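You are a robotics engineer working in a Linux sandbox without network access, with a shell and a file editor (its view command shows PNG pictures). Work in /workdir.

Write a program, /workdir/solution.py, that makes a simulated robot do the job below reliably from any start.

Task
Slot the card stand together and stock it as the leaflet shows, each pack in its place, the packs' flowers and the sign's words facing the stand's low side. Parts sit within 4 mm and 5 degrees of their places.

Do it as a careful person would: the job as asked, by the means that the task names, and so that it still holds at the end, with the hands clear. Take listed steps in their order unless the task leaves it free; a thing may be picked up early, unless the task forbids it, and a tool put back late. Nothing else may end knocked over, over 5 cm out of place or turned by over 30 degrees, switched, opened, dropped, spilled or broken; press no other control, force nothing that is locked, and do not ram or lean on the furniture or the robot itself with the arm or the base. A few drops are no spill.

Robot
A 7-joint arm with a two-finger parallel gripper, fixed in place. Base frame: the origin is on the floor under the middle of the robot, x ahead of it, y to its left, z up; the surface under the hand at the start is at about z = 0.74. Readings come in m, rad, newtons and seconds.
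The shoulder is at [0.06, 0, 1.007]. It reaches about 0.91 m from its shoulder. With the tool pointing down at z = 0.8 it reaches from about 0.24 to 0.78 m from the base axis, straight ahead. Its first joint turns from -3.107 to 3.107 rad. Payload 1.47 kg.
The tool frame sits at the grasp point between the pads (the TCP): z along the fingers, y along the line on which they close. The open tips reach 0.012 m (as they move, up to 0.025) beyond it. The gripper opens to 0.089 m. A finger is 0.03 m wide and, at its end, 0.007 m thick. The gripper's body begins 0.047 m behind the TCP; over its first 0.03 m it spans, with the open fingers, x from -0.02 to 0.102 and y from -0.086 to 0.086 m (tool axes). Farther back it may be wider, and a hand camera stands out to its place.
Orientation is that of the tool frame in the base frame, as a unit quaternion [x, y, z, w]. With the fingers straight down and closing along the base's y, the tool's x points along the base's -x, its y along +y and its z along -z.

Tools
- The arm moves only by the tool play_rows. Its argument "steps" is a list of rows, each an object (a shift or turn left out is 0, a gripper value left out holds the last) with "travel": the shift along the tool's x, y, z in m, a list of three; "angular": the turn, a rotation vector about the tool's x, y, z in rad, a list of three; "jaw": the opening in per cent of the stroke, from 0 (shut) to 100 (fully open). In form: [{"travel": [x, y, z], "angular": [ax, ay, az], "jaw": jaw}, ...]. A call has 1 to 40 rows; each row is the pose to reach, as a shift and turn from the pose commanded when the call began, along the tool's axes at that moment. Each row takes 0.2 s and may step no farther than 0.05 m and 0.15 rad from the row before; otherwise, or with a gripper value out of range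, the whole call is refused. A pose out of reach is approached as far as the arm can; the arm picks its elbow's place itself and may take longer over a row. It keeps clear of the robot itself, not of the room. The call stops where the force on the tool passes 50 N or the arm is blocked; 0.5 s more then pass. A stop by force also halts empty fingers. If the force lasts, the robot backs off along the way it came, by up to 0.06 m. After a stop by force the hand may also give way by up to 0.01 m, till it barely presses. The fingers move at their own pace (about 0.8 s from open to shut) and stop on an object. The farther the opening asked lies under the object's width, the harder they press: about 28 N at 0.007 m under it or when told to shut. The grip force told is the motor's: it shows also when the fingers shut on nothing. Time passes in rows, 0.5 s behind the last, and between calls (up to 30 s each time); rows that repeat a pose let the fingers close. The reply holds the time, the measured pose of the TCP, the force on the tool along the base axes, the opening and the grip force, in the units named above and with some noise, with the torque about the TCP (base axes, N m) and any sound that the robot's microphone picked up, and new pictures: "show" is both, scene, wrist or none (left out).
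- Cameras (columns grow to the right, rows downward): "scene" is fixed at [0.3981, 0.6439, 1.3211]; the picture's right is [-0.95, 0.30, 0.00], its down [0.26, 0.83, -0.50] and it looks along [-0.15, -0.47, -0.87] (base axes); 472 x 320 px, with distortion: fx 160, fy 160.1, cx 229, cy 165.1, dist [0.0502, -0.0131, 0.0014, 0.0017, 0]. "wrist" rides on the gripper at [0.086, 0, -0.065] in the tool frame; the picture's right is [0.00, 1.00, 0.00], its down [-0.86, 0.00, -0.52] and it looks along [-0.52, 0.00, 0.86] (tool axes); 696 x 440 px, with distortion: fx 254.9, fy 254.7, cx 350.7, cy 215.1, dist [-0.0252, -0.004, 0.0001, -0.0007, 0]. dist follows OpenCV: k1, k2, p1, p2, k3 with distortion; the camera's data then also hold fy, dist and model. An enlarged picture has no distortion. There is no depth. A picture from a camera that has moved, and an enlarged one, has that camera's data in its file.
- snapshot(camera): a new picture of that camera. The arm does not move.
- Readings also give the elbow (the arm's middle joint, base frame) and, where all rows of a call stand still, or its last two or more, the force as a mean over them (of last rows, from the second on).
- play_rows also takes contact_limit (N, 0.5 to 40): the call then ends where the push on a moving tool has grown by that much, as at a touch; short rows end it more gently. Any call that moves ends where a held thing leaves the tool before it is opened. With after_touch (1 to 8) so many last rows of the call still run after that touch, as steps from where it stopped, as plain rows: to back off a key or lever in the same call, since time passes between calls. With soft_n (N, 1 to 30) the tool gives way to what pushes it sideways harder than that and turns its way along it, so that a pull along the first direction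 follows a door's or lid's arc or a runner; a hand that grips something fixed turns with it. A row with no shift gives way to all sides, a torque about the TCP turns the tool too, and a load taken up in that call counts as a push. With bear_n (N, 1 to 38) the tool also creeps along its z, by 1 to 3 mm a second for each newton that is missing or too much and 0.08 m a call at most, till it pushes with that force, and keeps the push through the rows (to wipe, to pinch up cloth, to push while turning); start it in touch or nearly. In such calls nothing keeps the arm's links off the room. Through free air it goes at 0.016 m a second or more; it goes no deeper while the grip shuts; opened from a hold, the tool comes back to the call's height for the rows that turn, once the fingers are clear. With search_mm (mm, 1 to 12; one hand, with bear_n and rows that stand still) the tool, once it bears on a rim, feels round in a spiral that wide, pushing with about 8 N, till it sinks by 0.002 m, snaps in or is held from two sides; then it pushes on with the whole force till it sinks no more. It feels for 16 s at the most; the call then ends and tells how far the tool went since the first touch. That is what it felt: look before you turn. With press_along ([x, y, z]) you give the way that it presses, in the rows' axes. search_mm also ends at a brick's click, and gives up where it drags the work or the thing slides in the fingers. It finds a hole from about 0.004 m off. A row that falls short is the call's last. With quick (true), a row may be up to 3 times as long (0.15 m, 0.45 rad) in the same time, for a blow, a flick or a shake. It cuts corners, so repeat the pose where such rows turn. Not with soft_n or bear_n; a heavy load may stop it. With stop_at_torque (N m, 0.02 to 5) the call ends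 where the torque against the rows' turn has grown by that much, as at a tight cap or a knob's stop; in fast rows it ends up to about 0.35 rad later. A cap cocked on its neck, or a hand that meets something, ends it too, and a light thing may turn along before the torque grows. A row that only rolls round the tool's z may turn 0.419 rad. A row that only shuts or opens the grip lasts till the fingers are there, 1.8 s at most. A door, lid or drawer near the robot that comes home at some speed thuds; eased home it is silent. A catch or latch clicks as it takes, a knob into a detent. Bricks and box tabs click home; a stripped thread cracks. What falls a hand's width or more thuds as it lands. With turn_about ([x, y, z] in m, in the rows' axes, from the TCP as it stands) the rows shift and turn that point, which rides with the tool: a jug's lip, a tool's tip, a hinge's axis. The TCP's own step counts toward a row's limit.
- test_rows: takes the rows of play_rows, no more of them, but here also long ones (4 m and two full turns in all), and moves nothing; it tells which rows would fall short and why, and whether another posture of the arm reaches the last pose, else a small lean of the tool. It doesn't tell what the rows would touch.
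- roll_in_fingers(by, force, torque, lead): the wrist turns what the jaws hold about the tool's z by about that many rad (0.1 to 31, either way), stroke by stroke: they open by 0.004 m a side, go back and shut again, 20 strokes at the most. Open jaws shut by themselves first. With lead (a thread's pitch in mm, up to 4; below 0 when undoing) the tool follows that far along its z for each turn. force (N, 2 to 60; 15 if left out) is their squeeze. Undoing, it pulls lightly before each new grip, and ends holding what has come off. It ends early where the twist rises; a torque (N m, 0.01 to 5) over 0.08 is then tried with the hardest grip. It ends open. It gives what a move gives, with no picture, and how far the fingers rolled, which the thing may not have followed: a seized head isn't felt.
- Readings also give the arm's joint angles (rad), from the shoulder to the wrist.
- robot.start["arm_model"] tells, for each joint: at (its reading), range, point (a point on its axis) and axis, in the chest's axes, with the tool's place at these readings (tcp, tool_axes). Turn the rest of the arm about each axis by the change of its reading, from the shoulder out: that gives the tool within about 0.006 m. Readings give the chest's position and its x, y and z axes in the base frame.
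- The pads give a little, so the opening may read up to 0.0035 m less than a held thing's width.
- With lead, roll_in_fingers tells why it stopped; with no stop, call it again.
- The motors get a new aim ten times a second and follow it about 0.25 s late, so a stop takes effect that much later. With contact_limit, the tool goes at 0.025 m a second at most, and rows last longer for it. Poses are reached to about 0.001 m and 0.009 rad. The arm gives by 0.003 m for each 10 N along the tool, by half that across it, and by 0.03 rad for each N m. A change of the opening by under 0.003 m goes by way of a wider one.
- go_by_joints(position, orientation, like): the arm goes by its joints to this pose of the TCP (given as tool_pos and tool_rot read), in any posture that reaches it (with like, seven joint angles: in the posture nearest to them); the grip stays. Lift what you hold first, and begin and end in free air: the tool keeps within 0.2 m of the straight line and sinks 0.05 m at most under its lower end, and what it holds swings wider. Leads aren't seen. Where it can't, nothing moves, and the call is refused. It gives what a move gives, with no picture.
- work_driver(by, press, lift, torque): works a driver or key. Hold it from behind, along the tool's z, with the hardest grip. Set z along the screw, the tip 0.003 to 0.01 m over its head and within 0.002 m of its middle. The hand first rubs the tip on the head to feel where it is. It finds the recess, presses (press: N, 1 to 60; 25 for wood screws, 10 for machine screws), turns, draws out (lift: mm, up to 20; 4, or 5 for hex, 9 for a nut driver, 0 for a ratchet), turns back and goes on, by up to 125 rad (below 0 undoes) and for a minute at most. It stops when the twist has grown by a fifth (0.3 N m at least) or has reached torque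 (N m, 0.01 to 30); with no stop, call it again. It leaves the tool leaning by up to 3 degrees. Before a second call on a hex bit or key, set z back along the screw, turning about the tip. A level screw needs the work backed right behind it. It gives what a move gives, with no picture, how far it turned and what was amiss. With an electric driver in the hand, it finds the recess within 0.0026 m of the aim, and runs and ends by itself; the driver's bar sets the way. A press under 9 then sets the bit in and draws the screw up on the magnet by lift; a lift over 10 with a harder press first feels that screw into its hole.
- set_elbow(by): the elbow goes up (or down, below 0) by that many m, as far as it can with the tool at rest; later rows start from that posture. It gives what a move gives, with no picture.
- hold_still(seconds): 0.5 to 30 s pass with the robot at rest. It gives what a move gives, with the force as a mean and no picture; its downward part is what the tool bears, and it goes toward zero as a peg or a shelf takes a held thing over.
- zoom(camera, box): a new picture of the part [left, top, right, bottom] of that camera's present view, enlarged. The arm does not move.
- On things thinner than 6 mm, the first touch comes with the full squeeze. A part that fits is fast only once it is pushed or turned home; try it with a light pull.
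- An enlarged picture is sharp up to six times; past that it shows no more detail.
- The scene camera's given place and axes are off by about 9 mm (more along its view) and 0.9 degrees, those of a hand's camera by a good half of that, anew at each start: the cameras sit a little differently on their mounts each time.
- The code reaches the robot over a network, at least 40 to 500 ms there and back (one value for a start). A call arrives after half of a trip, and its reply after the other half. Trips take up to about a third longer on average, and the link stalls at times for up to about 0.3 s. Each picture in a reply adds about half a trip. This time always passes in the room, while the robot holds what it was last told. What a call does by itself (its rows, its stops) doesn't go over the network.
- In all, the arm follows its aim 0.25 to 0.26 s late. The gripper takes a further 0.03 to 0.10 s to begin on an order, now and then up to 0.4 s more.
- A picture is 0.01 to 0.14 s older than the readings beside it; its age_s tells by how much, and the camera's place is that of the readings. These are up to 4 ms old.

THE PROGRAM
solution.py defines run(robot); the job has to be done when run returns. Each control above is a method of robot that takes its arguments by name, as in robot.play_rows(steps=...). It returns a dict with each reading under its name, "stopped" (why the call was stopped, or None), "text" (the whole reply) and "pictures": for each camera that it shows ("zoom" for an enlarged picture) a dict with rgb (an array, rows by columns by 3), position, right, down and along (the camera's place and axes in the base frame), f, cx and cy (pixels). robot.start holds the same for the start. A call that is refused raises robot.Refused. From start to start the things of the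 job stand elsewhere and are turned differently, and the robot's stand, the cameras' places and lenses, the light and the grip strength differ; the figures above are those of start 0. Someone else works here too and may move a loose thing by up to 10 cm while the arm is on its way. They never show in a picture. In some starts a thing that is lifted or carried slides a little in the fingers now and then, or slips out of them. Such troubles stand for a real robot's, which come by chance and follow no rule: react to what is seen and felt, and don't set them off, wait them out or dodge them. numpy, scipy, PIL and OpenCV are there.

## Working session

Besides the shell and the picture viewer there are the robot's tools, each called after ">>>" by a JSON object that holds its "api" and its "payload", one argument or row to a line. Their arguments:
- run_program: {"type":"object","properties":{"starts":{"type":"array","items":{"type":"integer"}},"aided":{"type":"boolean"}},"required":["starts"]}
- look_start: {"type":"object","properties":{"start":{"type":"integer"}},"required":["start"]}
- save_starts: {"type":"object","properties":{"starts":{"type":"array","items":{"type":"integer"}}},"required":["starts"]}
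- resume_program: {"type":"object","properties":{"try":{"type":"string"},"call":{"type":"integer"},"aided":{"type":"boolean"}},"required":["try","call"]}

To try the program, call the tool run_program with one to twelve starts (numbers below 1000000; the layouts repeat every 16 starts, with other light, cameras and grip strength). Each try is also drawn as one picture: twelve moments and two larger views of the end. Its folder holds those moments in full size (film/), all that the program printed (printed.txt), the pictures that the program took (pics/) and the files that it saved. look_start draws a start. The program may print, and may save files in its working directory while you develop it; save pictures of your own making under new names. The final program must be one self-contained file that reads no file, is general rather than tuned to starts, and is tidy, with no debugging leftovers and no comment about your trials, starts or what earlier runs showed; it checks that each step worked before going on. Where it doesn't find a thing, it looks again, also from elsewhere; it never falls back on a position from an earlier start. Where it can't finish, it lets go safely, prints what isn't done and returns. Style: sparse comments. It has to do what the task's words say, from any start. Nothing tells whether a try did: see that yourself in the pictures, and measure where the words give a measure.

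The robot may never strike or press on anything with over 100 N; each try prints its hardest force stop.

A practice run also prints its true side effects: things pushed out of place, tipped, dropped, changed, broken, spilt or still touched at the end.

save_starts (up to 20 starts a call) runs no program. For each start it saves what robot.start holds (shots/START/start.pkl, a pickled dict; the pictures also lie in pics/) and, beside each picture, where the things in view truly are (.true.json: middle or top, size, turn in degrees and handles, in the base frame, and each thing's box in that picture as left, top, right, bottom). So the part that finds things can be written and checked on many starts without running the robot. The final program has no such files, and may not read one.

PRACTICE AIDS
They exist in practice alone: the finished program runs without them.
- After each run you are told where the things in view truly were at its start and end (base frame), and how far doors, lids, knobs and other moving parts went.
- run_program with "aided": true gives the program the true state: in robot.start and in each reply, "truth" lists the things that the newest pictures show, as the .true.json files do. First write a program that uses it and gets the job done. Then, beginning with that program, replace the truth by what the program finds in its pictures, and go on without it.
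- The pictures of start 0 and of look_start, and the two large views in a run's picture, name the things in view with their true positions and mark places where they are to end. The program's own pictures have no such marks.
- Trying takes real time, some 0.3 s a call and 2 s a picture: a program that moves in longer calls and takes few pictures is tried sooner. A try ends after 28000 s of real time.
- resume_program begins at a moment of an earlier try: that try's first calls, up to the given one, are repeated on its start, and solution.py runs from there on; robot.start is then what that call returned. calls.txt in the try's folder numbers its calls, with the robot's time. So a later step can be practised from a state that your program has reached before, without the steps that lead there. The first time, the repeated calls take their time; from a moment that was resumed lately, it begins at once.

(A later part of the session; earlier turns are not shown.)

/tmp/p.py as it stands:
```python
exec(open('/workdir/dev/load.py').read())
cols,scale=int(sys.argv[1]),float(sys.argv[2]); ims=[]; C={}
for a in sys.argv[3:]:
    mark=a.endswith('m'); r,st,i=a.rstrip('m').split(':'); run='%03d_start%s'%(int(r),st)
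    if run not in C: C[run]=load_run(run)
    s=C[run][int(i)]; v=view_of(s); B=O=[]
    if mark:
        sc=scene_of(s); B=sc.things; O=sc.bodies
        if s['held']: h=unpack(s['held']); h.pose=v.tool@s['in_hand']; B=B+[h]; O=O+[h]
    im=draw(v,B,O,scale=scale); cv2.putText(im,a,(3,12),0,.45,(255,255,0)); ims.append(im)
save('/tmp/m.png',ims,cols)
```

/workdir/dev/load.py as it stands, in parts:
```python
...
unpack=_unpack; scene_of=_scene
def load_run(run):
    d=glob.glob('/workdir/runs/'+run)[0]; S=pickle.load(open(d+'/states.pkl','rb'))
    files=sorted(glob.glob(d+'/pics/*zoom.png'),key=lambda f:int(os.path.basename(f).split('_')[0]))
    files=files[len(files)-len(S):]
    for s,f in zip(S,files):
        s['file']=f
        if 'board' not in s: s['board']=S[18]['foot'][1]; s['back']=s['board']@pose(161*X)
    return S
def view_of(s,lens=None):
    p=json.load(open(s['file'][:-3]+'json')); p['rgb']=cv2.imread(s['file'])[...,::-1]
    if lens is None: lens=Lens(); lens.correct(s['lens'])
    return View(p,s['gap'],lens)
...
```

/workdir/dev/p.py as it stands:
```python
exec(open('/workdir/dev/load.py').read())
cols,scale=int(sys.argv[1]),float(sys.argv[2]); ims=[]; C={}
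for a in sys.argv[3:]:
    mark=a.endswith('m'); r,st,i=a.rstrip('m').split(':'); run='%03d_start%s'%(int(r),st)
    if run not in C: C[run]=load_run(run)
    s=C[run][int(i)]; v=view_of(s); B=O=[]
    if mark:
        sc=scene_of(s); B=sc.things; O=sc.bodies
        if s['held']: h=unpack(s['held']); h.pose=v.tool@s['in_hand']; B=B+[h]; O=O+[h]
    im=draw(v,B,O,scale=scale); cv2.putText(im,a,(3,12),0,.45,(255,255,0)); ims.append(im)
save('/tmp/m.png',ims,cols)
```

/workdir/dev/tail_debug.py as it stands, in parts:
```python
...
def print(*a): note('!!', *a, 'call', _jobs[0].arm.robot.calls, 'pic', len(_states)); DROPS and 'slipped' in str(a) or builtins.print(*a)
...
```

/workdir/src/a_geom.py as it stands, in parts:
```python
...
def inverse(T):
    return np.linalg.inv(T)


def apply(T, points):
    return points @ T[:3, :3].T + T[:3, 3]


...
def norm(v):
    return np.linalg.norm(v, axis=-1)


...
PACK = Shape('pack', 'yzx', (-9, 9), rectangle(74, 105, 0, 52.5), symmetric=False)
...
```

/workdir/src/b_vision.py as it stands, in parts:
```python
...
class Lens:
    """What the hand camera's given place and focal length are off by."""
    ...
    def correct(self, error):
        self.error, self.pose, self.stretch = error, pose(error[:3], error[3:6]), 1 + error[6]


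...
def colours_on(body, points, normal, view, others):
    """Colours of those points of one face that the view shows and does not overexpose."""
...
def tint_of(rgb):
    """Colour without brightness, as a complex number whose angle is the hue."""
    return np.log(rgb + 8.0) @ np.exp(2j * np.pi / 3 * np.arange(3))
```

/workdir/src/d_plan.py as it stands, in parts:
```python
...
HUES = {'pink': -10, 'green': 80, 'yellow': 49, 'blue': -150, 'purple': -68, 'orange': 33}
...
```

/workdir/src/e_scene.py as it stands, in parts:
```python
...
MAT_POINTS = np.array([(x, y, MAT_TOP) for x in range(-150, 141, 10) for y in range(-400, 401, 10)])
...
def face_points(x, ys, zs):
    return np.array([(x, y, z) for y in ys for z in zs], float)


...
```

View /workdir/runs/024_start107/film.png

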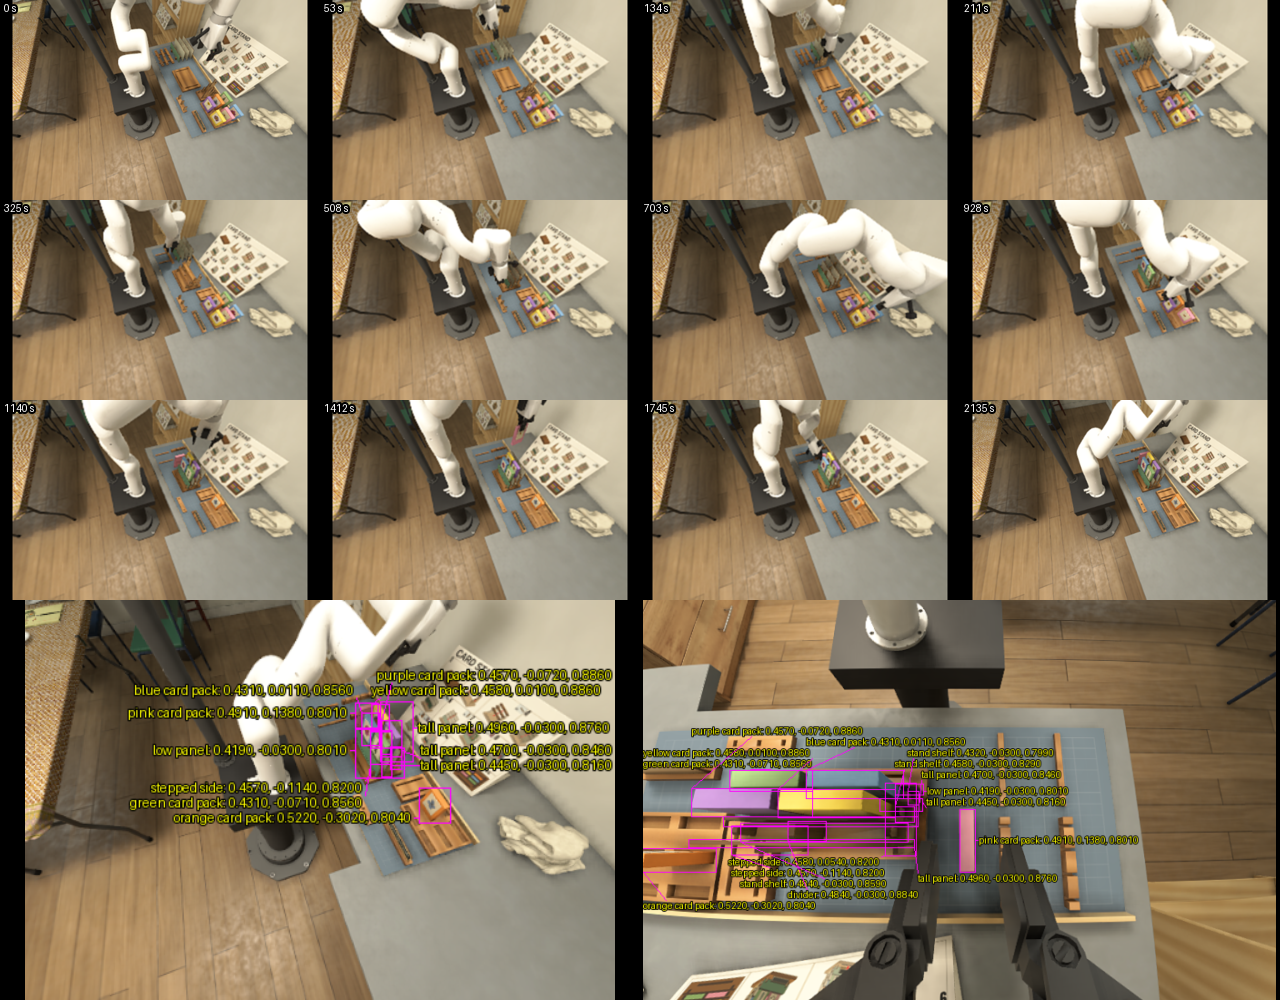

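```bash
cd /workdir && python3 dev/p.py 3 0.6 024:107:7 024:107:9 024:107:12 024:106:7 024:106:9 024:106:12; cat src/b_vision.py
```

```text
# ---------------------------------------------------------------- vision

LENS_SPREAD = np.array([6, 6, 12, 0.01, 0.01, 0.01, 0.001])


def smooth(image, sigma):
    return cv2.GaussianBlur(image.astype(np.float32, copy=False), (0, 0), sigma)


def edge_map(rgb, valid):
    """Edges of about equal weight, as doubled gradient angles in two channels."""
    soft = smooth(rgb, 0.8)
    gx, gy = (cv2.Sobel(soft, cv2.CV_32F, *d, scale=1 / 8) for d in ((1, 0), (0, 1)))
    ones = np.ones(3, np.float32)
    xx, yy, xy = (gx * gx) @ ones, (gy * gy) @ ones, (gx * gy) @ ones
    weight = valid / (0.6 * (xx + yy) + 0.6 * smooth(xx + yy, 1.5) + 25)
    return np.dstack([(xx - yy) * weight, 2 * xy * weight]).astype(np.float32)


class Lens:
    """What the hand camera's given place and focal length are off by."""

    def __init__(self):
        self.correct(np.zeros(7))

    def correct(self, error):
        self.error, self.pose, self.stretch = error, pose(error[:3], error[3:6]), 1 + error[6]


class View:
    def __init__(self, picture, gap, lens):
        self.rgb = np.ascontiguousarray(picture['rgb'], np.uint8)
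        self.given = frame(np.array(picture['position']) * 1000,
                           picture['right'], picture['down'], picture['along'])
        self.tool = self.given @ inverse(CAMERA)
        self.given_f = picture['f']
        self.centre = np.array([picture['cx'], picture['cy']]) - 0.5
        self.size = np.array(self.rgb.shape[1::-1])
        self.lens = lens
        self.free = self._free_of_fingers(gap)
        self.bare = np.zeros(self.free.shape, np.uint8)  # how many pixels deep in bare mat
        self._edges = {}

    @property
    def pose(self):
        return self.given @ self.lens.pose

    @property
    def eye(self):
        return self.pose[:3, 3]

    @property
    def f(self):
        return self.given_f * self.lens.stretch

    def _free_of_fingers(self, gap):
        free = np.zeros(self.rgb.shape[:2], np.uint8)
        free[3:-3, 3:-3] = 1
        rim = 1.0 if self.lens.error.any() else 10.0
        for block in finger_blocks(gap, 99) + [block_points(BODY_BLOCKS[0], 99)]:
            hull = cv2.convexHull(self.project(apply(self.tool, block)).clip(-9999, 9999).astype(np.int32))
            cv2.fillConvexPoly(free, hull, 0)
            cv2.polylines(free, [hull], True, 0, int(rim * self.f / 50) + 1)
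        return free

    def local(self, points):
        return (points - self.eye) @ self.pose[:3, :3]

    def project(self, points):
        q = self.local(points)
        return self.centre + self.f * q[..., :2] / np.maximum(q[..., 2:], 1.0)

    def lift_to(self, pixels, heights):
        rays = np.insert((pixels - self.centre) / self.f, 2, 1, axis=-1) @ self.pose[:3, :3].T
        return self.eye + rays * ((heights - self.eye[2]) / rays[..., 2])[..., None]

    def scale_at(self, point):
        return self.f / max(self.local(point)[2], 40.0)

    def cell(self, pixels):
        i = np.rint(pixels).clip(0, self.size - 1).astype(int)
        return i[..., 1], i[..., 0]

    def sees(self, points, bodies):
        seen = self.free[self.cell(self.project(points))] > 0
        seen[seen] = in_sight(points[seen], self.eye, bodies)
        return seen

    def edges(self, blur):
        level = max(0, int(round(2 * np.log2(max(blur, 1.0)))))
        if not self._edges:
            self._edges[None] = edge_map(self.rgb, self.free * (self.bare < 3)).astype(np.float16)
        if level not in self._edges:
            sigma = 2 ** (level / 2)
            self._edges[level] = (smooth(self._edges[None], sigma) * sigma).astype(np.float16)
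        return self._edges[level]

    def edge_along(self, pixels, t, blur):
        cells = self.cell(pixels)
        e = self.edges(blur)[cells]
        return (e[..., 0] * (t[..., 1] ** 2 - t[..., 0] ** 2) - e[..., 1] * 2 * t[..., 0] * t[..., 1]
                - (self.bare[cells] > 1 + 1.5 * blur))

    def match(self, points, tangents, poses, blur):
        """How well the edge points lie on the picture's edges, for each pose."""
        turns = poses[:, :3, :3].transpose(0, 2, 1)
        world = points @ turns + poses[:, None, :3, 3]
        pixels = self.project(world)
        along = unit(self.project(world + tangents @ turns) - pixels)
        return self.edge_along(pixels, along, blur * self.scale_at(world[0].mean(0))).mean(1)

    def without(self, bodies, tint=None):
        """A copy that is blind along the edges of these bodies and takes that tint for bare mat."""
        rest = copy(self)
        rest.free, rest._edges = self.free.copy(), {}
        if tint is not None:
            bare = self.free * (abs(tint_of(smooth(self.rgb, 1.0)) - tint) < 0.15) * (self.rgb.max(2) < 240)
            rest.bare = cv2.distanceTransform(bare, cv2.DIST_L2, 3).clip(0, 255).astype(np.uint8)
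        for body in bodies:
            seen = Sighting(body, self, bodies)
            dashes = seen.points[:, None] + seen.tangents[:, None] * [[-2], [2]]
            cv2.polylines(rest.free, list(np.rint(self.project(apply(body.pose, dashes))).astype(np.int32)),
                          False, 0, 3)
        return rest

    def nearest_edges(self, pixels, normals, reach):
        """Offset to the likeliest edge along each normal, and that edge's contrast."""
        half = np.ceil(reach.max() * 1.5) + 1
        steps = np.arange(-half, half + 0.1, 0.5)
        along = normals[:, ::-1] * (1, -1)
        profile = 0
        for k in (-1.5, -0.5, 0.5, 1.5):
            at = (pixels + k * along)[:, None] + steps[:, None] * normals[:, None]
            profile = profile + cv2.remap(self.rgb, at.astype(np.float32), None, cv2.INTER_CUBIC,
                                          borderMode=cv2.BORDER_REPLICATE) / 4
        slope = norm(profile[:, 3:] - profile[:, :-3]) / 1.5
        a, b, c = slope[:, :-2], slope[:, 1:-1], slope[:, 2:]
        offsets = steps[2:-3] + 0.25 + 0.25 * (a - c) / np.minimum(a - 2 * b + c, -1e-6)
        merit = ((b >= a) & (b > c)) * b ** 0.7 * np.exp(-0.5 * (offsets / reach[:, None]) ** 2)
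        best = np.arange(len(b)), merit.argmax(1)
        return offsets[best].clip(-half, half), b[best] * (merit[best] > 0)


class Sighting:
    """The edge points of one body, and of those that ride on it, that one view shows."""

    def __init__(self, body, view, others, floor=-np.inf):
        self.view, rows = view, []
        for member in (body, *body.riders):
            shape, world = member.shape, member.points
            to_eye = unit(apply(inverse(member.pose), view.eye) - shape.points)
            facing = np.maximum((to_eye * shape.first).sum(1), (to_eye * shape.second).sum(1))
            keep = (facing > 0.08) & (world[:, 2] > floor)
            keep[keep] = view.sees(world[keep], [member] + [b for b in others if b is not member])
            into = inverse(body.pose) @ member.pose
            rows.append((apply(into, shape.points[keep]), shape.tangents[keep] @ into[:3, :3].T,
                         np.where(shape.outer[keep], 1.0, 0.15)))
        self.points, self.tangents, self.weights = map(np.concatenate, zip(*rows))

    def scores(self, poses, blur):
        pick = slice(None, None, len(self.points) // 250 + 1)
        return len(self.points) * np.concatenate(
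            [self.view.match(self.points[pick], self.tangents[pick], poses[i:i + 2000], blur)
             for i in range(0, len(poses), 2000)])

    def measure(self, T, reach):
        """Pixel misfits, their weights, and their derivatives by the body's and the lens's errors."""
        view = self.view
        world = apply(T, self.points)
        q, pixels = view.local(world), view.project(world)
        normals = unit(view.project(world + self.tangents @ T[:3, :3].T) - pixels)[:, ::-1] * (1, -1)
        scale = view.f / np.maximum(q[:, 2], 20)
        window = (reach * scale).clip(1.0, 25)
        misfit, contrast = view.nearest_edges(pixels, normals, window)
        slant = (normals * q[:, :2]).sum(1) / q[:, 2]
        pull = scale[:, None] * np.column_stack([normals, -slant])
        on_body = pull @ view.pose[:3, :3].T @ T[:3, :3]
        slopes = np.column_stack([on_body, np.cross(self.points, on_body),
                                  -pull, -np.cross(q, pull), view.f * slant])
        clear = ((contrast - 3) / 6).clip(0, 1) * (view.bare[view.cell(pixels + misfit[:, None] * normals)] < 3)
        spread = 0.6 + 0.15 * scale
        weights = self.weights * clear / spread ** 2 / (1 + (2 * misfit / window) ** 2) ** 2
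        hits = clear * (abs(misfit) < 0.6 + 0.45 * scale)
        return misfit, weights, slopes, hits


def sightings_of(body, views, others, floor):
    found = [Sighting(body, view, others, floor) for view in views]
    return [s for s in found if len(s.points) >= 8]


def perturbed(T, twists, pivot):
    moves = np.tile(np.eye(4), (len(twists), 1, 1))
    moves[:, :3, :3] = Rotation.from_rotvec(twists[:, 3:]).as_matrix()
    moves[:, :3, 3] = twists[:, :3] + pivot - moves[:, :3, :3] @ pivot
    return T @ moves


def search(body, views, others, spread, floor=-np.inf, pivot=np.zeros(3), count=700, seeds=None):
    """Moves the body to the pose within about the spread whose edges match best."""
    sightings = sightings_of(body, views, others, floor)
    if not sightings:
        return
    random = np.random.default_rng(0)
    spread = np.array(spread, float)
    best, blur = np.zeros((1, 6)) if seeds is None else seeds, spread[:3].max() / 3
    for share in (1, 0.35, 0.12) if seeds is None else (1, 1, 0.35, 0.12):
        twists = best[random.integers(len(best), size=count)] + random.normal(size=(count, 6)) * spread * share
        twists = np.vstack([best, twists])
        poses = perturbed(body.pose, twists, pivot)
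        order = np.argsort(-sum(s.scores(poses, blur * share ** 0.7) for s in sightings))
        best = twists[order[:count // 60]]
    body.pose = poses[order[0]]


def fit(body, views, others, spread, floor=-np.inf, pivot=np.zeros(3), prior=None,
        reaches=(1.5, 1.0, 0.7, 0.5, 0.5)):
    """Refines the body's pose and notes what share of its edges the views bear out."""
    prior = body.pose if prior is None else prior
    about = np.eye(6)
    about[:3, 3:] = np.cross(pivot, np.eye(3))
    stiffness = about.T @ np.diag(1 / np.array(spread, float) ** 2) @ about
    sightings = sightings_of(body, views, others, floor)
    body.support = 0.0
    if not sightings:
        return body.support
    for reach in reaches:
        misfit, weights, slopes, hits = map(
            np.concatenate, zip(*(s.measure(body.pose, reach) for s in sightings)))
        slopes, off = slopes[:, :6], inverse(prior) @ body.pose
        step = np.linalg.solve(slopes.T * weights @ slopes + stiffness,
                               slopes.T @ (weights * misfit) - stiffness @ np.r_[off[:3, 3], turn_of(off)])
        body.pose = body.pose @ pose(step[:3], step[3:])
    shares = np.concatenate([s.weights for s in sightings])
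    body.support = hits @ shares / (shares.sum() + 2 * len(views) + 2)
    return body.support


def reconcile(lens, body, views, poses):
    """Sets the lens's errors and the body's pose so as to explain the pose that each view gave."""
    corners, first = body.shape.corners, body.pose
    seen = [view.project(apply(T, corners)) for view, T in zip(views, poses)]

    def misfit(x):
        lens.correct(x[:7].copy())
        body.pose = first @ pose(x[7:10], x[10:])
        return np.r_[np.ravel([view.project(body.corners) for view in views]) - np.ravel(seen),
                     0.1 * x[:7] / LENS_SPREAD]

    misfit(least_squares(misfit, np.zeros(13), x_scale='jac').x)


def calibrate(lens, bodies, views, floors, reaches):
    """Fits the lens's errors together with the poses of bodies that stand upright."""
    count = len(bodies)
    stiffness = 1 / np.r_[np.tile([20, 20, 20, 0.01, 0.01, 0.1], count), LENS_SPREAD] ** 2
    for reach in reaches:
        matrix, pull = np.diag(stiffness), np.zeros(6 * count + 7)
        pull[-7:] = -stiffness[-7:] * lens.error
        for k, (body, floor) in enumerate(zip(bodies, floors)):
            index = np.r_[6 * k:6 * k + 6, -7:0]
            pull[index[3:5]] = stiffness[3:5] * np.cross(Z, body.pose[2, :3])[:2]
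            for sighting in sightings_of(body, views, bodies, floor):
                misfit, weights, slopes, _ = sighting.measure(body.pose, reach)
                weights = weights / max(1.0, reach) ** 2
                matrix[np.ix_(index, index)] += slopes.T * weights @ slopes
                pull[index] += slopes.T @ (weights * misfit)
        step = np.linalg.solve(matrix, pull)
        for k, body in enumerate(bodies):
            body.pose = body.pose @ pose(step[6 * k:6 * k + 3], step[6 * k + 3:6 * k + 6])
        lens.correct(lens.error + step[-7:])


class EdgeField:
    """Edges on which several views agree, sampled on level planes over a patch of the table."""

    CELL = 2.0

    def __init__(self, views, patch, half_sizes):
        self.views = views
        self.origin = patch @ pose((-half_sizes[0], -half_sizes[1], 0))
        self.cells = tuple(int(2 * h / self.CELL) for h in half_sizes)
        self._levels = {}

    def level(self, height):
        if height not in self._levels:
            self._levels[height] = self._gather(height)
        return self._levels[height]

    def _gather(self, height):
        fine = (self.cells[0] * 2, self.cells[1] * 2)
        grid = np.meshgrid(*(np.arange(n, dtype=np.float32) * self.CELL for n in self.cells))
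        total = np.zeros((4, *self.cells[::-1]), np.float32)
        for view in self.views:
            plane = inverse(view.pose) @ self.origin @ pose(height * Z)
            lens = np.array([[view.f, 0, view.centre[0]], [0, view.f, view.centre[1]], [0, 0, 1]])
            warp = lens @ (plane[:3][:, [0, 1, 3]] * (self.CELL / 2, self.CELL / 2, 1))
            valid = cv2.warpPerspective(view.free, warp, fine, flags=cv2.WARP_INVERSE_MAP)
            x, y, w, h = cv2.boundingRect(valid[::2, ::2].copy())
            if min(w, h) < 4:
                continue
            crop = np.s_[y:y + h, x:x + w]
            rgb = cv2.warpPerspective(view.rgb, warp @ [[1, 0, 2 * x], [0, 1, 2 * y], [0, 0, 1]],
                                      (2 * w, 2 * h), flags=cv2.WARP_INVERSE_MAP | cv2.INTER_LINEAR,
                                      borderMode=cv2.BORDER_REPLICATE)
            valid = valid[2 * y:2 * (y + h), 2 * x:2 * (x + w)]
            e = (smooth(edge_map(rgb, valid), 1.0) * valid[..., None])[::2, ::2]
            eye = apply(inverse(self.origin), view.eye)
            dx, dy = grid[0][crop] - float(eye[0]), grid[1][crop] - float(eye[1])
            upright = (e[..., 0] * (dy * dy - dx * dx) - e[..., 1] * 2 * dx * dy) / (dx * dx + dy * dy + 900)
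            total[:, y:y + h, x:x + w] += (e[..., 0], e[..., 1], upright, valid[::2, ::2])
        return total[:3] / (total[3] + 1)

    def candidates(self, shape, rest, floor, count):
        """The best matching poses of a shape that rests so on the table, at any place and yaw."""
        points, tangents = apply(rest, shape.points), shape.tangents @ rest[:3, :3].T
        up = np.maximum(shape.first @ rest[2, :3], shape.second @ rest[2, :3]) > 0.9
        upright = (abs(tangents[:, 2]) > 0.9) & (np.ptp(points[:, 2]) > 30)
        use = np.flatnonzero((up | upright) & (points[:, 2] > floor))
        use = use[np.linspace(0, len(use) - 1, min(len(use), 90)).astype(int)]
        heights = np.where(upright, np.round(points[:, 2] / 15 - 0.2) * 15, np.round(points[:, 2]))
        levels = [self.level(heights[i]) for i in use]
        pad = int(norm(points[:, :2]).max() / self.CELL) + 2
        columns, rows = self.cells
        best, best_yaw = np.zeros((2, rows, columns), np.float32)
        full = np.pi if shape in (PACK, SIGN) or shape.symmetric else 2 * np.pi
        full = full if rest[2, 2] > 0.9 else 2 * np.pi
        for yaw in np.linspace(0, full, int(full * pad / 1.5), endpoint=False):
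            turn = pose(turn=yaw * Z)
            offsets = pad - np.rint(apply(turn, points[use]) / self.CELL).astype(int)
            score = np.zeros((rows + 2 * pad, columns + 2 * pad), np.float32)
            for (i, j, _), t, level in zip(offsets, apply(turn, tangents[use]), levels):
                score[j:j + rows, i:i + columns] += level[2] if abs(t[2]) > 0.9 else cv2.addWeighted(
                    level[0], t[1] ** 2 - t[0] ** 2, level[1], -2 * t[0] * t[1], 0)
            score = score[pad:-pad, pad:-pad]
            best_yaw[score > best] = yaw
            np.maximum(best, score, out=best)
        js, is_ = np.nonzero((best == cv2.dilate(best, np.ones((7, 7), np.uint8))) & (best > 0))
        order = np.argsort(-best[js, is_])[:count]
        return [self.origin @ pose((i * self.CELL, j * self.CELL, 0), best_yaw[j, i] * Z) @ rest
                for i, j in zip(is_[order], js[order])]


def lines_in_space(views, heights, longest, within):
    """Straight edges in a region that several views agree on, as pairs of ends, the surest first."""
    detector, found, lines = cv2.createLineSegmentDetector(), [], []
    shares = np.linspace(0.05, 0.95, 7, dtype=np.float32)[:, None]
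    for view in views:
        segments = [detector.detect(view.rgb[..., channel].copy())[0] for channel in (0, 2)]
        a, b = np.concatenate([s for s in segments if s is not None]).reshape(-1, 2, 2).transpose(1, 0, 2)
        strength = view.edge_along(a[:, None] + shares * (b - a)[:, None], unit(b - a)[:, None], 1).mean(1)
        merit = strength * (strength > 0.25) * norm(b - a)
        for k in np.flatnonzero(merit > 4):
            ends = [view.lift_to(end, heights) for end in (a[k], b[k])]
            i, j = np.nonzero((norm(ends[0][:, None] - ends[1]) < longest) & np.outer(*map(within, ends)))
            score = np.zeros(len(i))
            for other in sorted(views, key=lambda v: norm(v.eye - ends[0][0]))[:8]:
                if other is not view and len(i):
                    p, q = other.project(ends[0])[i, None], other.project(ends[1])[j, None]
                    score += other.edge_along(p + shares * (q - p), unit(q - p), 1).mean(1).clip(0) ** 2
            if score.max(initial=0) > 0.25:
                best = score.argmax()
                found.append((score[best] * merit[k] ** 0.5, np.array([ends[0][i[best]], ends[1][j[best]]])))
    for _, line in sorted(found, key=lambda entry: -entry[0]):
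        if all(min(abs(line - other).max(), abs(line - other[::-1]).max()) > 3.5 for other in lines):
            lines.append(line)
    return lines


def poses_along(shape, line, views, floor, count):
    """The best matching poses, with scores, that lay one of the shape's edges on the line."""
    poses = []
    for (p, q), edge, order in product((line, line[::-1]), shape.long_edges, (1, -1)):
        a, b = edge[::order]
        if norm(b - a) > 0.8 * norm(q - p):
            twists = np.outer(np.radians(np.arange(0, 360, 6)), np.r_[0, 0, 0, unit(b - a)])
            poses.append(perturbed(pose(p) @ turning(unit(b - a), unit(q - p)) @ pose(-a), twists, a))
    poses = np.concatenate(poses or [np.zeros((0, 4, 4))])
    poses = poses[(poses[:, 2, :3] @ shape.corners.T).min(1) + poses[:, 2, 3] > floor]
    if not len(poses):
        return []
    pick = np.flatnonzero(shape.outer)[::shape.outer.sum() // 60 + 1]
    scores = sum(view.match(shape.points[pick], shape.tangents[pick], poses, 2.5)
                 for view in sorted(views, key=lambda v: norm(v.eye - line[0]))[:8])
    return [(scores[k], poses[k]) for k in np.argsort(-scores)[:count]]


def distinct(bodies, by):
    """Those bodies that do not take up the same place as an earlier one."""
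    taken = []
    for body in bodies:
        if all(norm(body.corners[:, None] - corners).min(1).max() > by for corners in taken):
            taken.append(body.corners)
            yield body


class Watch:
    """A close-up of a part's corner as it was grasped, which tells later whether it has slid."""

    def __init__(self, body, view, others, axis):
        self.in_hand = inverse(view.tool) @ body.pose
        self.sighting = sighting = Sighting(body, view, others)
        self.misfit, _, _, hits = sighting.measure(body.pose, 1.0)
        self.clear = (hits > 0.9) & (sighting.weights == 1) & (abs(sighting.tangents @ axis) > 0.9)

    def has_slid(self, view, others):
        sighting, T = copy(self.sighting), view.tool @ self.in_hand
        sighting.view = view
        watched = self.clear & view.sees(apply(T, sighting.points), others)
        if not watched.any():
            return False
        misfit, weights, slopes, _ = sighting.measure(T, 1.0)
        steady = (weights > 0) & (abs(misfit - self.misfit) < 0.5 * norm(slopes[:, :3]))
        note('  watch', watched.sum(), round(steady[watched].mean(), 2))  #dbg
        return steady[watched].mean() < 0.4


def colours_on(body, points, normal, view, others):
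    """Colours of those points of one face that the view shows and does not overexpose."""
    world = apply(body.pose, points)
    seen = view.sees(world, [b for b in others if b is not body])
    seen &= unit(view.eye - world) @ body.pose[:3, :3] @ normal > 0.2
    colours = view.rgb[view.cell(view.project(world[seen]))]
    return colours[colours.max(1) < 250]


def tint_of(rgb):
    """Colour without brightness, as a complex number whose angle is the hue."""
    return np.log(rgb + 8.0) @ np.exp(2j * np.pi / 3 * np.arange(3))
```

View /tmp/m.png

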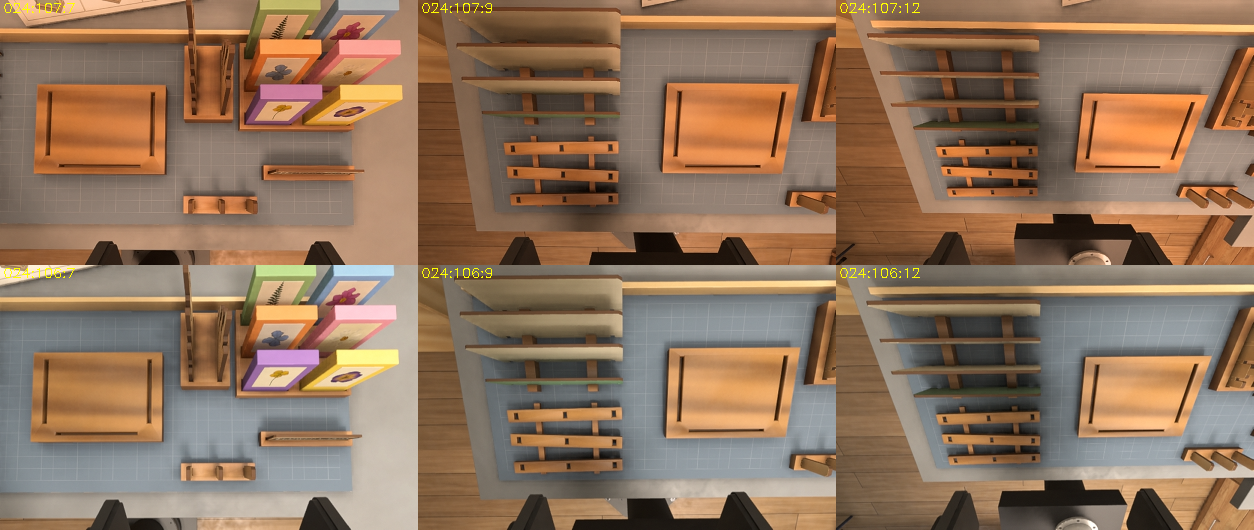

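```bash
cd /workdir && cat dev/load.py; ls runs | tr '\n' ' '; ls shots | tr '\n' ' '; du -sh runs; df -h . | tail -1
```

```text
import pickle,time,sys,numpy as np
np.set_printoptions(precision=2,suppress=True,linewidth=170)
import glob
for f in sorted(glob.glob('/workdir/src/[a-z]_*.py')):
    exec(open(f).read())
exec(open('/workdir/dev/tail_debug.py').read()); print=note=builtins.print; Job.__init__=_init; Arm.picture=_picture
def draw(view,bodies,others=None,floor=-1e9,scale=1):
    im=cv2.resize(view.rgb.astype(np.uint8),None,fx=scale,fy=scale,interpolation=cv2.INTER_CUBIC)
    for b in bodies:
        s=Sighting(b,view,others or bodies,floor)
        for p in view.project(apply(b.pose,s.points)):
            cv2.circle(im,tuple(np.rint(((p+.5)*scale-.5)*16).astype(int)),12,(255,0,0),-1,cv2.LINE_AA,4)
    return im
def save(name,ims,cols):
    h=max(i.shape[0] for i in ims);w=max(i.shape[1] for i in ims)
    out=np.zeros((h*((len(ims)+cols-1)//cols),w*cols,3),np.uint8)
    for k,i in enumerate(ims): out[k//cols*h:k//cols*h+i.shape[0],k%cols*w:k%cols*w+i.shape[1]]=i
    cv2.imwrite(name,out[...,::-1])
def show(T): return '%s %s'%(T[:3,3],np.degrees(turn_of(T)))
import json,os
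SH={s.name:s for s in (FOOT,SIDE,SHELF,TALL_PANEL,LOW_PANEL,DIVIDER,PACK,SIGN)}
unpack=_unpack; scene_of=_scene
def load_run(run):
    d=glob.glob('/workdir/runs/'+run)[0]; S=pickle.load(open(d+'/states.pkl','rb'))
    files=sorted(glob.glob(d+'/pics/*zoom.png'),key=lambda f:int(os.path.basename(f).split('_')[0]))
    files=files[len(files)-len(S):]
    for s,f in zip(S,files):
        s['file']=f
        if 'board' not in s: s['board']=S[18]['foot'][1]; s['back']=s['board']@pose(161*X)
    return S
def view_of(s,lens=None):
    p=json.load(open(s['file'][:-3]+'json')); p['rgb']=cv2.imread(s['file'])[...,::-1]
    if lens is None: lens=Lens(); lens.correct(s['lens'])
    return View(p,s['gap'],lens)
KL=np.array([1,1,1,1e3,1e3,1e3,1e3])
002_start1 003_start0 004_start0 005_start0 006_start0 007_start10 007_start4 007_start6 008_start0 009_start0 010_start0 010_start10 010_start6 011_start0 011_start10 011_start3 011_start6 012_start0 012_start10 012_start3 012_start6 013_start10 013_start16 013_start17 013_start18 013_start19 013_start20 013_start21 013_start3 014_start0 015_start0 015_start16 015_start4 015_start6 016_start16 016_start6 017_start16 018_start16 019_start1 019_start10 019_start11 019_start12 019_start2 019_start3 019_start4 019_start5 019_start6 019_start7 019_start8 019_start9 020_start32 020_start35 020_start36 020_start38 021_start48 021_start51 021_start52 021_start53 021_start54 021_start55 021_start57 021_start58 021_start59 021_start60 021_start62 021_start63 022_start64 022_start67 022_start68 022_start69 022_start70 022_start74 022_start75 022_start76 023_start81 023_start83 023_start84 023_start86 023_start87 023_start90 023_start91 023_start92 024_start100 024_start101 024_start102 024_start103 024_start106 024_start107 024_start108 024_start111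 024_start96 024_start99 0 1 10 11 12 13 14 15 2 3 4 5 6 7 8 9 5.6G	runs
/dev/vda        252G  7.1G   75G   9% /
```

```bash
cd /workdir && cat > /tmp/tint.py <<'E'
exec(open('/workdir/dev/load.py').read())
def c(z): return '%5.2f%+5.2fj'%(z.real,z.imag)
POS={'purple':(10,-272),'yellow':(10,-366),'green':(120,-272),'pink':(65,-366),'blue':(120,-366),'orange':(65,-272)}
out={}
for run in sorted(os.listdir('runs')):
    if run[:3] not in('019','020','021','022','023','024'): continue
    try: S=load_run(run)
    except Exception as e: print(run,e); continue
    k=next(i for i,s in enumerate(S) if s.get('loose') and any(b[2] for b in s['loose']))
    sc=scene_of(S[k]); lens=Lens(); lens.correct(S[k]['lens']); V=[view_of(s,lens) for s in S[max(1,k-16):k]]
    mats=[]
    for v in V:
        m=colours_on(sc.board,MAT_POINTS,Z,v,sc.bodies)
        if len(m)>20: mats.append(tint_of(np.median(m,0)))
    mat=np.mean(mats); row={}
    for name,p in POS.items():
        pack=min((b for b in sc.loose if b.shape is PACK),key=lambda b:norm(apply(inverse(sc.foot.pose),b.middle)[:2]-p))
        rim = np.arange(70, 101, 5)
        patches = [(face_points(0, range(-25, 26, 5), [105]), Z)]
        for side in (1, -1):
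            patches += [(face_points(9 * side, (-32, 32), rim), side * X),(face_points(0, [37 * side], rim), side * Y)]
        row[name]=np.concatenate([tint_of(colours_on(pack,*patch,v,sc.bodies)) for patch in patches for v in V]).mean()
    out[run]=(mat,row)
    print(run[4:],c(mat),'%.2f'%np.std(mats),'|',*[c(row[n]-mat) for n in HUES],flush=True)
pickle.dump(out,open('/tmp/tints.pkl','wb'))
E
python3 /tmp/tint.py
```

```text
start1 -0.18-0.10j 0.01 |  0.51+0.01j  0.19+0.42j  0.70+0.75j -0.13-0.06j  0.22-0.28j  0.92+0.63j
start10 -0.17-0.09j 0.01 |  0.43+0.01j  0.18+0.41j  0.59+0.67j -0.13-0.06j  0.21-0.27j  0.82+0.56j
start11 -0.17-0.08j 0.01 |  0.49+0.01j  0.24+0.44j  0.65+0.71j -0.09-0.06j  0.22-0.28j  0.90+0.60j
start12 -0.14-0.05j 0.01 |  0.48+0.02j  0.19+0.40j  0.61+0.68j -0.16-0.09j  0.19-0.30j  0.84+0.55j
start2 -0.08-0.02j 0.01 |  0.62+0.05j  0.19+0.42j  0.77+0.82j -0.14-0.06j  0.21-0.28j  1.03+0.70j
start3 -0.14-0.08j 0.01 |  0.59+0.01j  0.20+0.42j  0.74+0.78j -0.12-0.06j  0.21-0.29j  0.99+0.64j
start4 -0.17-0.05j 0.02 |  0.44+0.00j  0.17+0.40j  0.59+0.65j -0.13-0.06j  0.21-0.28j  0.82+0.56j
start5 -0.07-0.04j 0.01 |  0.48-0.00j  0.21+0.43j  0.63+0.71j -0.13-0.07j  0.21-0.28j  0.88+0.59j
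019_start6 [Errno 2] No such file or directory: '/workdir/runs/019_start6/states.pkl'
start7 -0.14-0.07j 0.01 |  0.54+0.03j  0.22+0.43j  0.68+0.74j -0.09-0.06j  0.21-0.27j  0.93+0.61j
019_start8 [Errno 2] No such file or directory: '/workdir/runs/019_start8/states.pkl'
019_start9 [Errno 2] No such file or directory: '/workdir/runs/019_start9/states.pkl'
start32 -0.12-0.06j 0.01 |  0.54+0.02j  0.19+0.41j  0.73+0.78j -0.11-0.07j  0.23-0.26j  0.96+0.62j
start35 -0.21-0.09j 0.02 |  0.54+0.01j  0.18+0.40j  0.71+0.76j -0.13-0.07j  0.21-0.28j  0.93+0.60j
start36 -0.11-0.04j 0.01 |  0.51+0.02j  0.19+0.42j  0.71+0.76j -0.13-0.07j  0.24-0.26j  0.91+0.59j
start38 -0.08-0.05j 0.01 |  0.54+0.03j  0.19+0.41j  0.70+0.73j -0.13-0.06j  0.23-0.26j  0.91+0.59j
start48 -0.12-0.07j 0.01 |  0.60+0.03j  0.19+0.42j  0.78+0.79j -0.12-0.06j  0.23-0.27j  1.03+0.67j
021_start51 [Errno 2] No such file or directory: '/workdir/runs/021_start51/states.pkl'
start52 -0.20-0.09j 0.02 |  0.48-0.01j  0.18+0.40j  0.72+0.76j -0.14-0.07j  0.22-0.27j  0.90+0.60j
start53 -0.13-0.05j 0.01 |  0.58+0.03j  0.19+0.41j  0.74+0.79j -0.11-0.08j  0.22-0.27j  0.98+0.62j
start54 -0.06-0.01j 0.01 |  0.40+0.02j  0.20+0.42j  0.55+0.65j -0.11-0.07j  0.19-0.29j  0.74+0.51j
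start55 -0.12-0.05j 0.03 |  0.39+0.01j  0.18+0.39j  0.59+0.65j -0.12-0.05j  0.22-0.26j  0.75+0.52j
start57 -0.10-0.03j 0.01 |  0.44-0.00j  0.18+0.41j  0.63+0.70j -0.15-0.07j  0.23-0.26j  0.83+0.56j
start58 -0.10-0.06j 0.01 |  0.57+0.03j  0.21+0.42j  0.75+0.77j -0.14-0.07j  0.23-0.26j  0.98+0.65j
start59 -0.11-0.05j 0.01 |  0.44-0.01j  0.16+0.41j  0.65+0.71j -0.17-0.08j  0.23-0.27j  0.85+0.58j
start60 -0.12-0.05j 0.01 |  0.48-0.01j  0.15+0.40j  0.73+0.80j -0.19-0.09j  0.22-0.28j  0.91+0.61j
start62 -0.18-0.10j 0.01 |  0.47+0.02j  0.20+0.43j  0.66+0.71j -0.12-0.06j  0.24-0.26j  0.86+0.57j
start63 -0.09-0.04j 0.01 |  0.58+0.04j  0.19+0.42j  0.76+0.80j -0.15-0.07j  0.24-0.25j  0.98+0.65j
start64 -0.13-0.05j 0.01 |  0.60+0.02j  0.19+0.42j  0.75+0.76j -0.13-0.06j  0.24-0.26j  1.01+0.65j
start67 -0.15-0.07j 0.04 |  0.51+0.02j  0.19+0.41j  0.68+0.74j -0.12-0.07j  0.23-0.26j  0.92+0.63j
start68 -0.05+0.00j 0.01 |  0.65+0.07j  0.22+0.43j  0.80+0.80j -0.09-0.06j  0.25-0.25j  0.99+0.62j
start69 -0.15-0.05j 0.01 |  0.60+0.02j  0.20+0.42j  0.74+0.78j -0.12-0.07j  0.24-0.26j  1.00+0.62j
start70 -0.12-0.09j 0.01 |  0.53+0.02j  0.19+0.42j  0.74+0.78j -0.12-0.05j  0.25-0.25j  0.94+0.62j
start74 -0.08-0.03j 0.01 |  0.52+0.03j  0.20+0.42j  0.67+0.74j -0.13-0.08j  0.20-0.29j  0.92+0.61j
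start75 -0.12-0.06j 0.05 |  0.65+0.07j  0.20+0.43j  0.78+0.79j -0.14-0.07j  0.25-0.26j  1.00+0.64j
start76 -0.12-0.05j 0.01 |  0.52+0.02j  0.18+0.41j  0.70+0.75j -0.14-0.08j  0.22-0.27j  0.94+0.62j
start81 -0.11-0.04j 0.01 |  0.54+0.03j  0.19+0.41j  0.71+0.75j -0.13-0.06j  0.24-0.25j  0.94+0.62j
start83 -0.10-0.03j 0.01 |  0.61+0.02j  0.20+0.42j  0.78+0.81j -0.11-0.07j  0.23-0.27j  1.01+0.64j
start84 -0.07-0.03j 0.01 |  0.63+0.05j  0.22+0.42j  0.76+0.80j -0.12-0.08j  0.22-0.26j  1.03+0.68j
start86 -0.18-0.10j 0.02 |  0.59+0.04j  0.21+0.43j  0.75+0.79j -0.11-0.06j  0.25-0.25j  1.00+0.64j
start87 -0.20-0.09j 0.01 |  0.43+0.01j  0.17+0.40j  0.63+0.70j -0.15-0.07j  0.23-0.26j  0.82+0.56j
start90 -0.11-0.05j 0.01 |  0.59+0.03j  0.17+0.41j  0.77+0.79j -0.15-0.07j  0.22-0.27j  1.03+0.66j
start91 -0.13-0.08j 0.01 |  0.40+0.01j  0.18+0.41j  0.68+0.72j -0.12-0.06j  0.26-0.24j  0.76+0.54j
start92 -0.13-0.05j 0.02 |  0.63+0.06j  0.24+0.44j  0.76+0.80j -0.11-0.10j  0.21-0.28j  1.00+0.61j
start100 -0.13-0.08j 0.02 |  0.59+0.01j  0.26+0.44j  0.80+0.79j -0.07-0.08j  0.30-0.23j  1.02+0.67j
start101 -0.14-0.05j 0.01 |  0.51+0.01j  0.18+0.41j  0.74+0.79j -0.13-0.07j  0.23-0.27j  0.92+0.60j
start102 -0.16-0.12j 0.01 |  0.60+0.04j  0.20+0.42j  0.75+0.79j -0.11-0.08j  0.23-0.26j  1.01+0.64j
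start103 -0.12-0.08j 0.04 |  0.58+0.01j  0.18+0.41j  0.76+0.80j -0.14-0.07j  0.24-0.25j  1.01+0.65j
start106 -0.07-0.03j 0.05 |  0.54+0.04j  0.20+0.42j  0.68+0.72j -0.12-0.05j  0.24-0.25j  0.96+0.64j
start107  0.18+0.09j 0.01 |  0.58+0.04j  0.19+0.42j  0.76+0.80j -0.15-0.07j  0.23-0.26j  1.04+0.71j
start108 -0.13-0.06j 0.04 |  0.48+0.00j  0.18+0.42j  0.67+0.74j -0.15-0.07j  0.23-0.27j  0.89+0.59j
start111 -0.12-0.06j 0.01 |  0.47+0.01j  0.18+0.42j  0.66+0.72j -0.14-0.07j  0.24-0.26j  0.86+0.59j
start96 -0.17-0.08j 0.01 |  0.47+0.02j  0.20+0.43j  0.65+0.71j -0.12-0.06j  0.23-0.27j  0.88+0.59j
start99 -0.11-0.04j 0.01 |  0.47+0.01j  0.21+0.42j  0.67+0.73j -0.11-0.05j  0.23-0.28j  0.89+0.60j
```

```bash
cd /workdir && cat > /tmp/drift.py <<'E'
exec(open('/workdir/dev/load.py').read())
def c(z): return '%5.2f%+5.2fj'%(z.real,z.imag)
for run in sys.argv[1:]:
    S=load_run(run); o=[]
    for s in S[19::len(S)//22]:
        sc=scene_of(s); v=view_of(s); m=colours_on(sc.board,MAT_POINTS,Z,v,sc.bodies+([unpack(s['held'])] if s['held'] else []))
        if len(m)>20: o.append(c(tint_of(np.median(m,0)))+'/%d'%np.median(m))
    print(run,*o)
E
python3 /tmp/drift.py 024_start107 024_start106 022_start75 024_start108
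```

```text
024_start107  0.19+0.10j/113  0.18+0.09j/119  0.18+0.09j/108  0.18+0.09j/91  0.18+0.10j/106  0.18+0.10j/127  0.18+0.09j/118  0.20+0.11j/106  0.18+0.10j/105  0.18+0.09j/97  0.19+0.10j/107  0.18+0.09j/110  0.18+0.10j/94  0.18+0.09j/118  0.18+0.09j/112  0.18+0.09j/118  0.21+0.10j/97  0.19+0.10j/98  0.18+0.10j/101
024_start106 -0.06-0.02j/141 -0.06-0.01j/124 -0.02-0.02j/119 -0.06-0.02j/90 -0.07-0.02j/120 -0.05-0.02j/156 -0.08-0.02j/138 -0.05-0.02j/119 -0.05+0.00j/124 -0.06-0.01j/126 -0.05-0.03j/145 -0.03+0.01j/120 -0.07-0.03j/129
022_start75 -0.10-0.03j/77 -0.12-0.06j/124 -0.10-0.06j/79 -0.14-0.07j/120 -0.11-0.06j/111 -0.11-0.06j/94 -0.11-0.05j/110 -0.11-0.06j/96 -0.13-0.06j/108 -0.11-0.05j/109 -0.12-0.07j/103 -0.12-0.06j/106 -0.13-0.06j/110 -0.10-0.06j/111 -0.12-0.05j/86 -0.13-0.07j/124
024_start108 -0.12-0.07j/124 -0.11-0.06j/93 -0.12-0.06j/114 -0.13-0.06j/122 -0.13-0.07j/118 -0.12-0.07j/118 -0.10-0.05j/116 -0.13-0.06j/125 -0.13-0.06j/131 -0.13-0.07j/131 -0.13-0.06j/126 -0.12-0.07j/120 -0.15-0.07j/121 -0.02-0.02j/123 -0.06-0.04j/130 -0.12-0.06j/133
```

>>> {"api": "save_starts", "payload": {
  "starts": [200,201,202,203,204,205,206,207,208,209,210,211,212,213,214,215,216,217,218,219]
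}}

```text
shots/200: start.pkl, pics/000_scene.true.json, pics/000_wrist.true.json
shots/201: start.pkl, pics/000_scene.true.json, pics/000_wrist.true.json
shots/202: start.pkl, pics/000_scene.true.json, pics/000_wrist.true.json
shots/203: start.pkl, pics/000_scene.true.json, pics/000_wrist.true.json
shots/204: start.pkl, pics/000_scene.true.json, pics/000_wrist.true.json
shots/205: start.pkl, pics/000_scene.true.json, pics/000_wrist.true.json
shots/206: start.pkl, pics/000_scene.true.json, pics/000_wrist.true.json
shots/207: start.pkl, pics/000_scene.true.json, pics/000_wrist.true.json
shots/208: start.pkl, pics/000_scene.true.json, pics/000_wrist.true.json
shots/209: start.pkl, pics/000_scene.true.json, pics/000_wrist.true.json
shots/210: start.pkl, pics/000_scene.true.json, pics/000_wrist.true.json
shots/211: start.pkl, pics/000_scene.true.json, pics/000_wrist.true.json
shots/212: start.pkl, pics/000_scene.true.json, pics/000_wrist.true.json
shots/213: start.pkl, pics/000_scene.true.json, pics/000_wrist.true.json
shots/214: start.pkl, pics/000_scene.true.json, pics/000_wrist.true.json
shots/215: start.pkl, pics/000_scene.true.json, pics/000_wrist.true.json
shots/216: start.pkl, pics/000_scene.true.json, pics/000_wrist.true.json
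shots/217: start.pkl, pics/000_scene.true.json, pics/000_wrist.true.json
shots/218: start.pkl, pics/000_scene.true.json, pics/000_wrist.true.json
shots/219: start.pkl, pics/000_scene.true.json, pics/000_wrist.true.json
```

>>> {"api": "save_starts", "payload": {
  "starts": [220,221,222,223,224,225,226,227,228,229,230,231,232,233,234,235,236,237,238,239]
}}

```text
shots/220: start.pkl, pics/000_scene.true.json, pics/000_wrist.true.json
shots/221: start.pkl, pics/000_scene.true.json, pics/000_wrist.true.json
shots/222: start.pkl, pics/000_scene.true.json, pics/000_wrist.true.json
shots/223: start.pkl, pics/000_scene.true.json, pics/000_wrist.true.json
shots/224: start.pkl, pics/000_scene.true.json, pics/000_wrist.true.json
shots/225: start.pkl, pics/000_scene.true.json, pics/000_wrist.true.json
shots/226: start.pkl, pics/000_scene.true.json, pics/000_wrist.true.json
shots/227: start.pkl, pics/000_scene.true.json, pics/000_wrist.true.json
shots/228: start.pkl, pics/000_scene.true.json, pics/000_wrist.true.json
shots/229: start.pkl, pics/000_scene.true.json, pics/000_wrist.true.json
shots/230: start.pkl, pics/000_scene.true.json, pics/000_wrist.true.json
shots/231: start.pkl, pics/000_scene.true.json, pics/000_wrist.true.json
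shots/232: start.pkl, pics/000_scene.true.json, pics/000_wrist.true.json
shots/233: start.pkl, pics/000_scene.true.json, pics/000_wrist.true.json
shots/234: start.pkl, pics/000_scene.true.json, pics/000_wrist.true.json
shots/235: start.pkl, pics/000_scene.true.json, pics/000_wrist.true.json
shots/236: start.pkl, pics/000_scene.true.json, pics/000_wrist.true.json
shots/237: start.pkl, pics/000_scene.true.json, pics/000_wrist.true.json
shots/238: start.pkl, pics/000_scene.true.json, pics/000_wrist.true.json
shots/239: start.pkl, pics/000_scene.true.json, pics/000_wrist.true.json
```

>>> {"api": "save_starts", "payload": {
  "starts": [240,241,242,243,244,245,246,247,248,249,250,251,252,253,254,255,256,257,258,259]
}}

```text
shots/240: start.pkl, pics/000_scene.true.json, pics/000_wrist.true.json
shots/241: start.pkl, pics/000_scene.true.json, pics/000_wrist.true.json
shots/242: start.pkl, pics/000_scene.true.json, pics/000_wrist.true.json
shots/243: start.pkl, pics/000_scene.true.json, pics/000_wrist.true.json
shots/244: start.pkl, pics/000_scene.true.json, pics/000_wrist.true.json
shots/245: start.pkl, pics/000_scene.true.json, pics/000_wrist.true.json
shots/246: start.pkl, pics/000_scene.true.json, pics/000_wrist.true.json
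shots/247: start.pkl, pics/000_scene.true.json, pics/000_wrist.true.json
shots/248: start.pkl, pics/000_scene.true.json, pics/000_wrist.true.json
shots/249: start.pkl, pics/000_scene.true.json, pics/000_wrist.true.json
shots/250: start.pkl, pics/000_scene.true.json, pics/000_wrist.true.json
shots/251: start.pkl, pics/000_scene.true.json, pics/000_wrist.true.json
shots/252: start.pkl, pics/000_scene.true.json, pics/000_wrist.true.json
shots/253: start.pkl, pics/000_scene.true.json, pics/000_wrist.true.json
shots/254: start.pkl, pics/000_scene.true.json, pics/000_wrist.true.json
shots/255: start.pkl, pics/000_scene.true.json, pics/000_wrist.true.json
shots/256: start.pkl, pics/000_scene.true.json, pics/000_wrist.true.json
shots/257: start.pkl, pics/000_scene.true.json, pics/000_wrist.true.json
shots/258: start.pkl, pics/000_scene.true.json, pics/000_wrist.true.json
shots/259: start.pkl, pics/000_scene.true.json, pics/000_wrist.true.json
```

>>> {"api": "save_starts", "payload": {
  "starts": [260,261,262,263,264,265,266,267,268,269,270,271,272,273,274,275,276,277,278,279]
}}

```text
shots/260: start.pkl, pics/000_scene.true.json, pics/000_wrist.true.json
shots/261: start.pkl, pics/000_scene.true.json, pics/000_wrist.true.json
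shots/262: start.pkl, pics/000_scene.true.json, pics/000_wrist.true.json
shots/263: start.pkl, pics/000_scene.true.json, pics/000_wrist.true.json
shots/264: start.pkl, pics/000_scene.true.json, pics/000_wrist.true.json
shots/265: start.pkl, pics/000_scene.true.json, pics/000_wrist.true.json
shots/266: start.pkl, pics/000_scene.true.json, pics/000_wrist.true.json
shots/267: start.pkl, pics/000_scene.true.json, pics/000_wrist.true.json
shots/268: start.pkl, pics/000_scene.true.json, pics/000_wrist.true.json
shots/269: start.pkl, pics/000_scene.true.json, pics/000_wrist.true.json
shots/270: start.pkl, pics/000_scene.true.json, pics/000_wrist.true.json
shots/271: start.pkl, pics/000_scene.true.json, pics/000_wrist.true.json
shots/272: start.pkl, pics/000_scene.true.json, pics/000_wrist.true.json
shots/273: start.pkl, pics/000_scene.true.json, pics/000_wrist.true.json
shots/274: start.pkl, pics/000_scene.true.json, pics/000_wrist.true.json
shots/275: start.pkl, pics/000_scene.true.json, pics/000_wrist.true.json
shots/276: start.pkl, pics/000_scene.true.json, pics/000_wrist.true.json
shots/277: start.pkl, pics/000_scene.true.json, pics/000_wrist.true.json
shots/278: start.pkl, pics/000_scene.true.json, pics/000_wrist.true.json
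shots/279: start.pkl, pics/000_scene.true.json, pics/000_wrist.true.json
```

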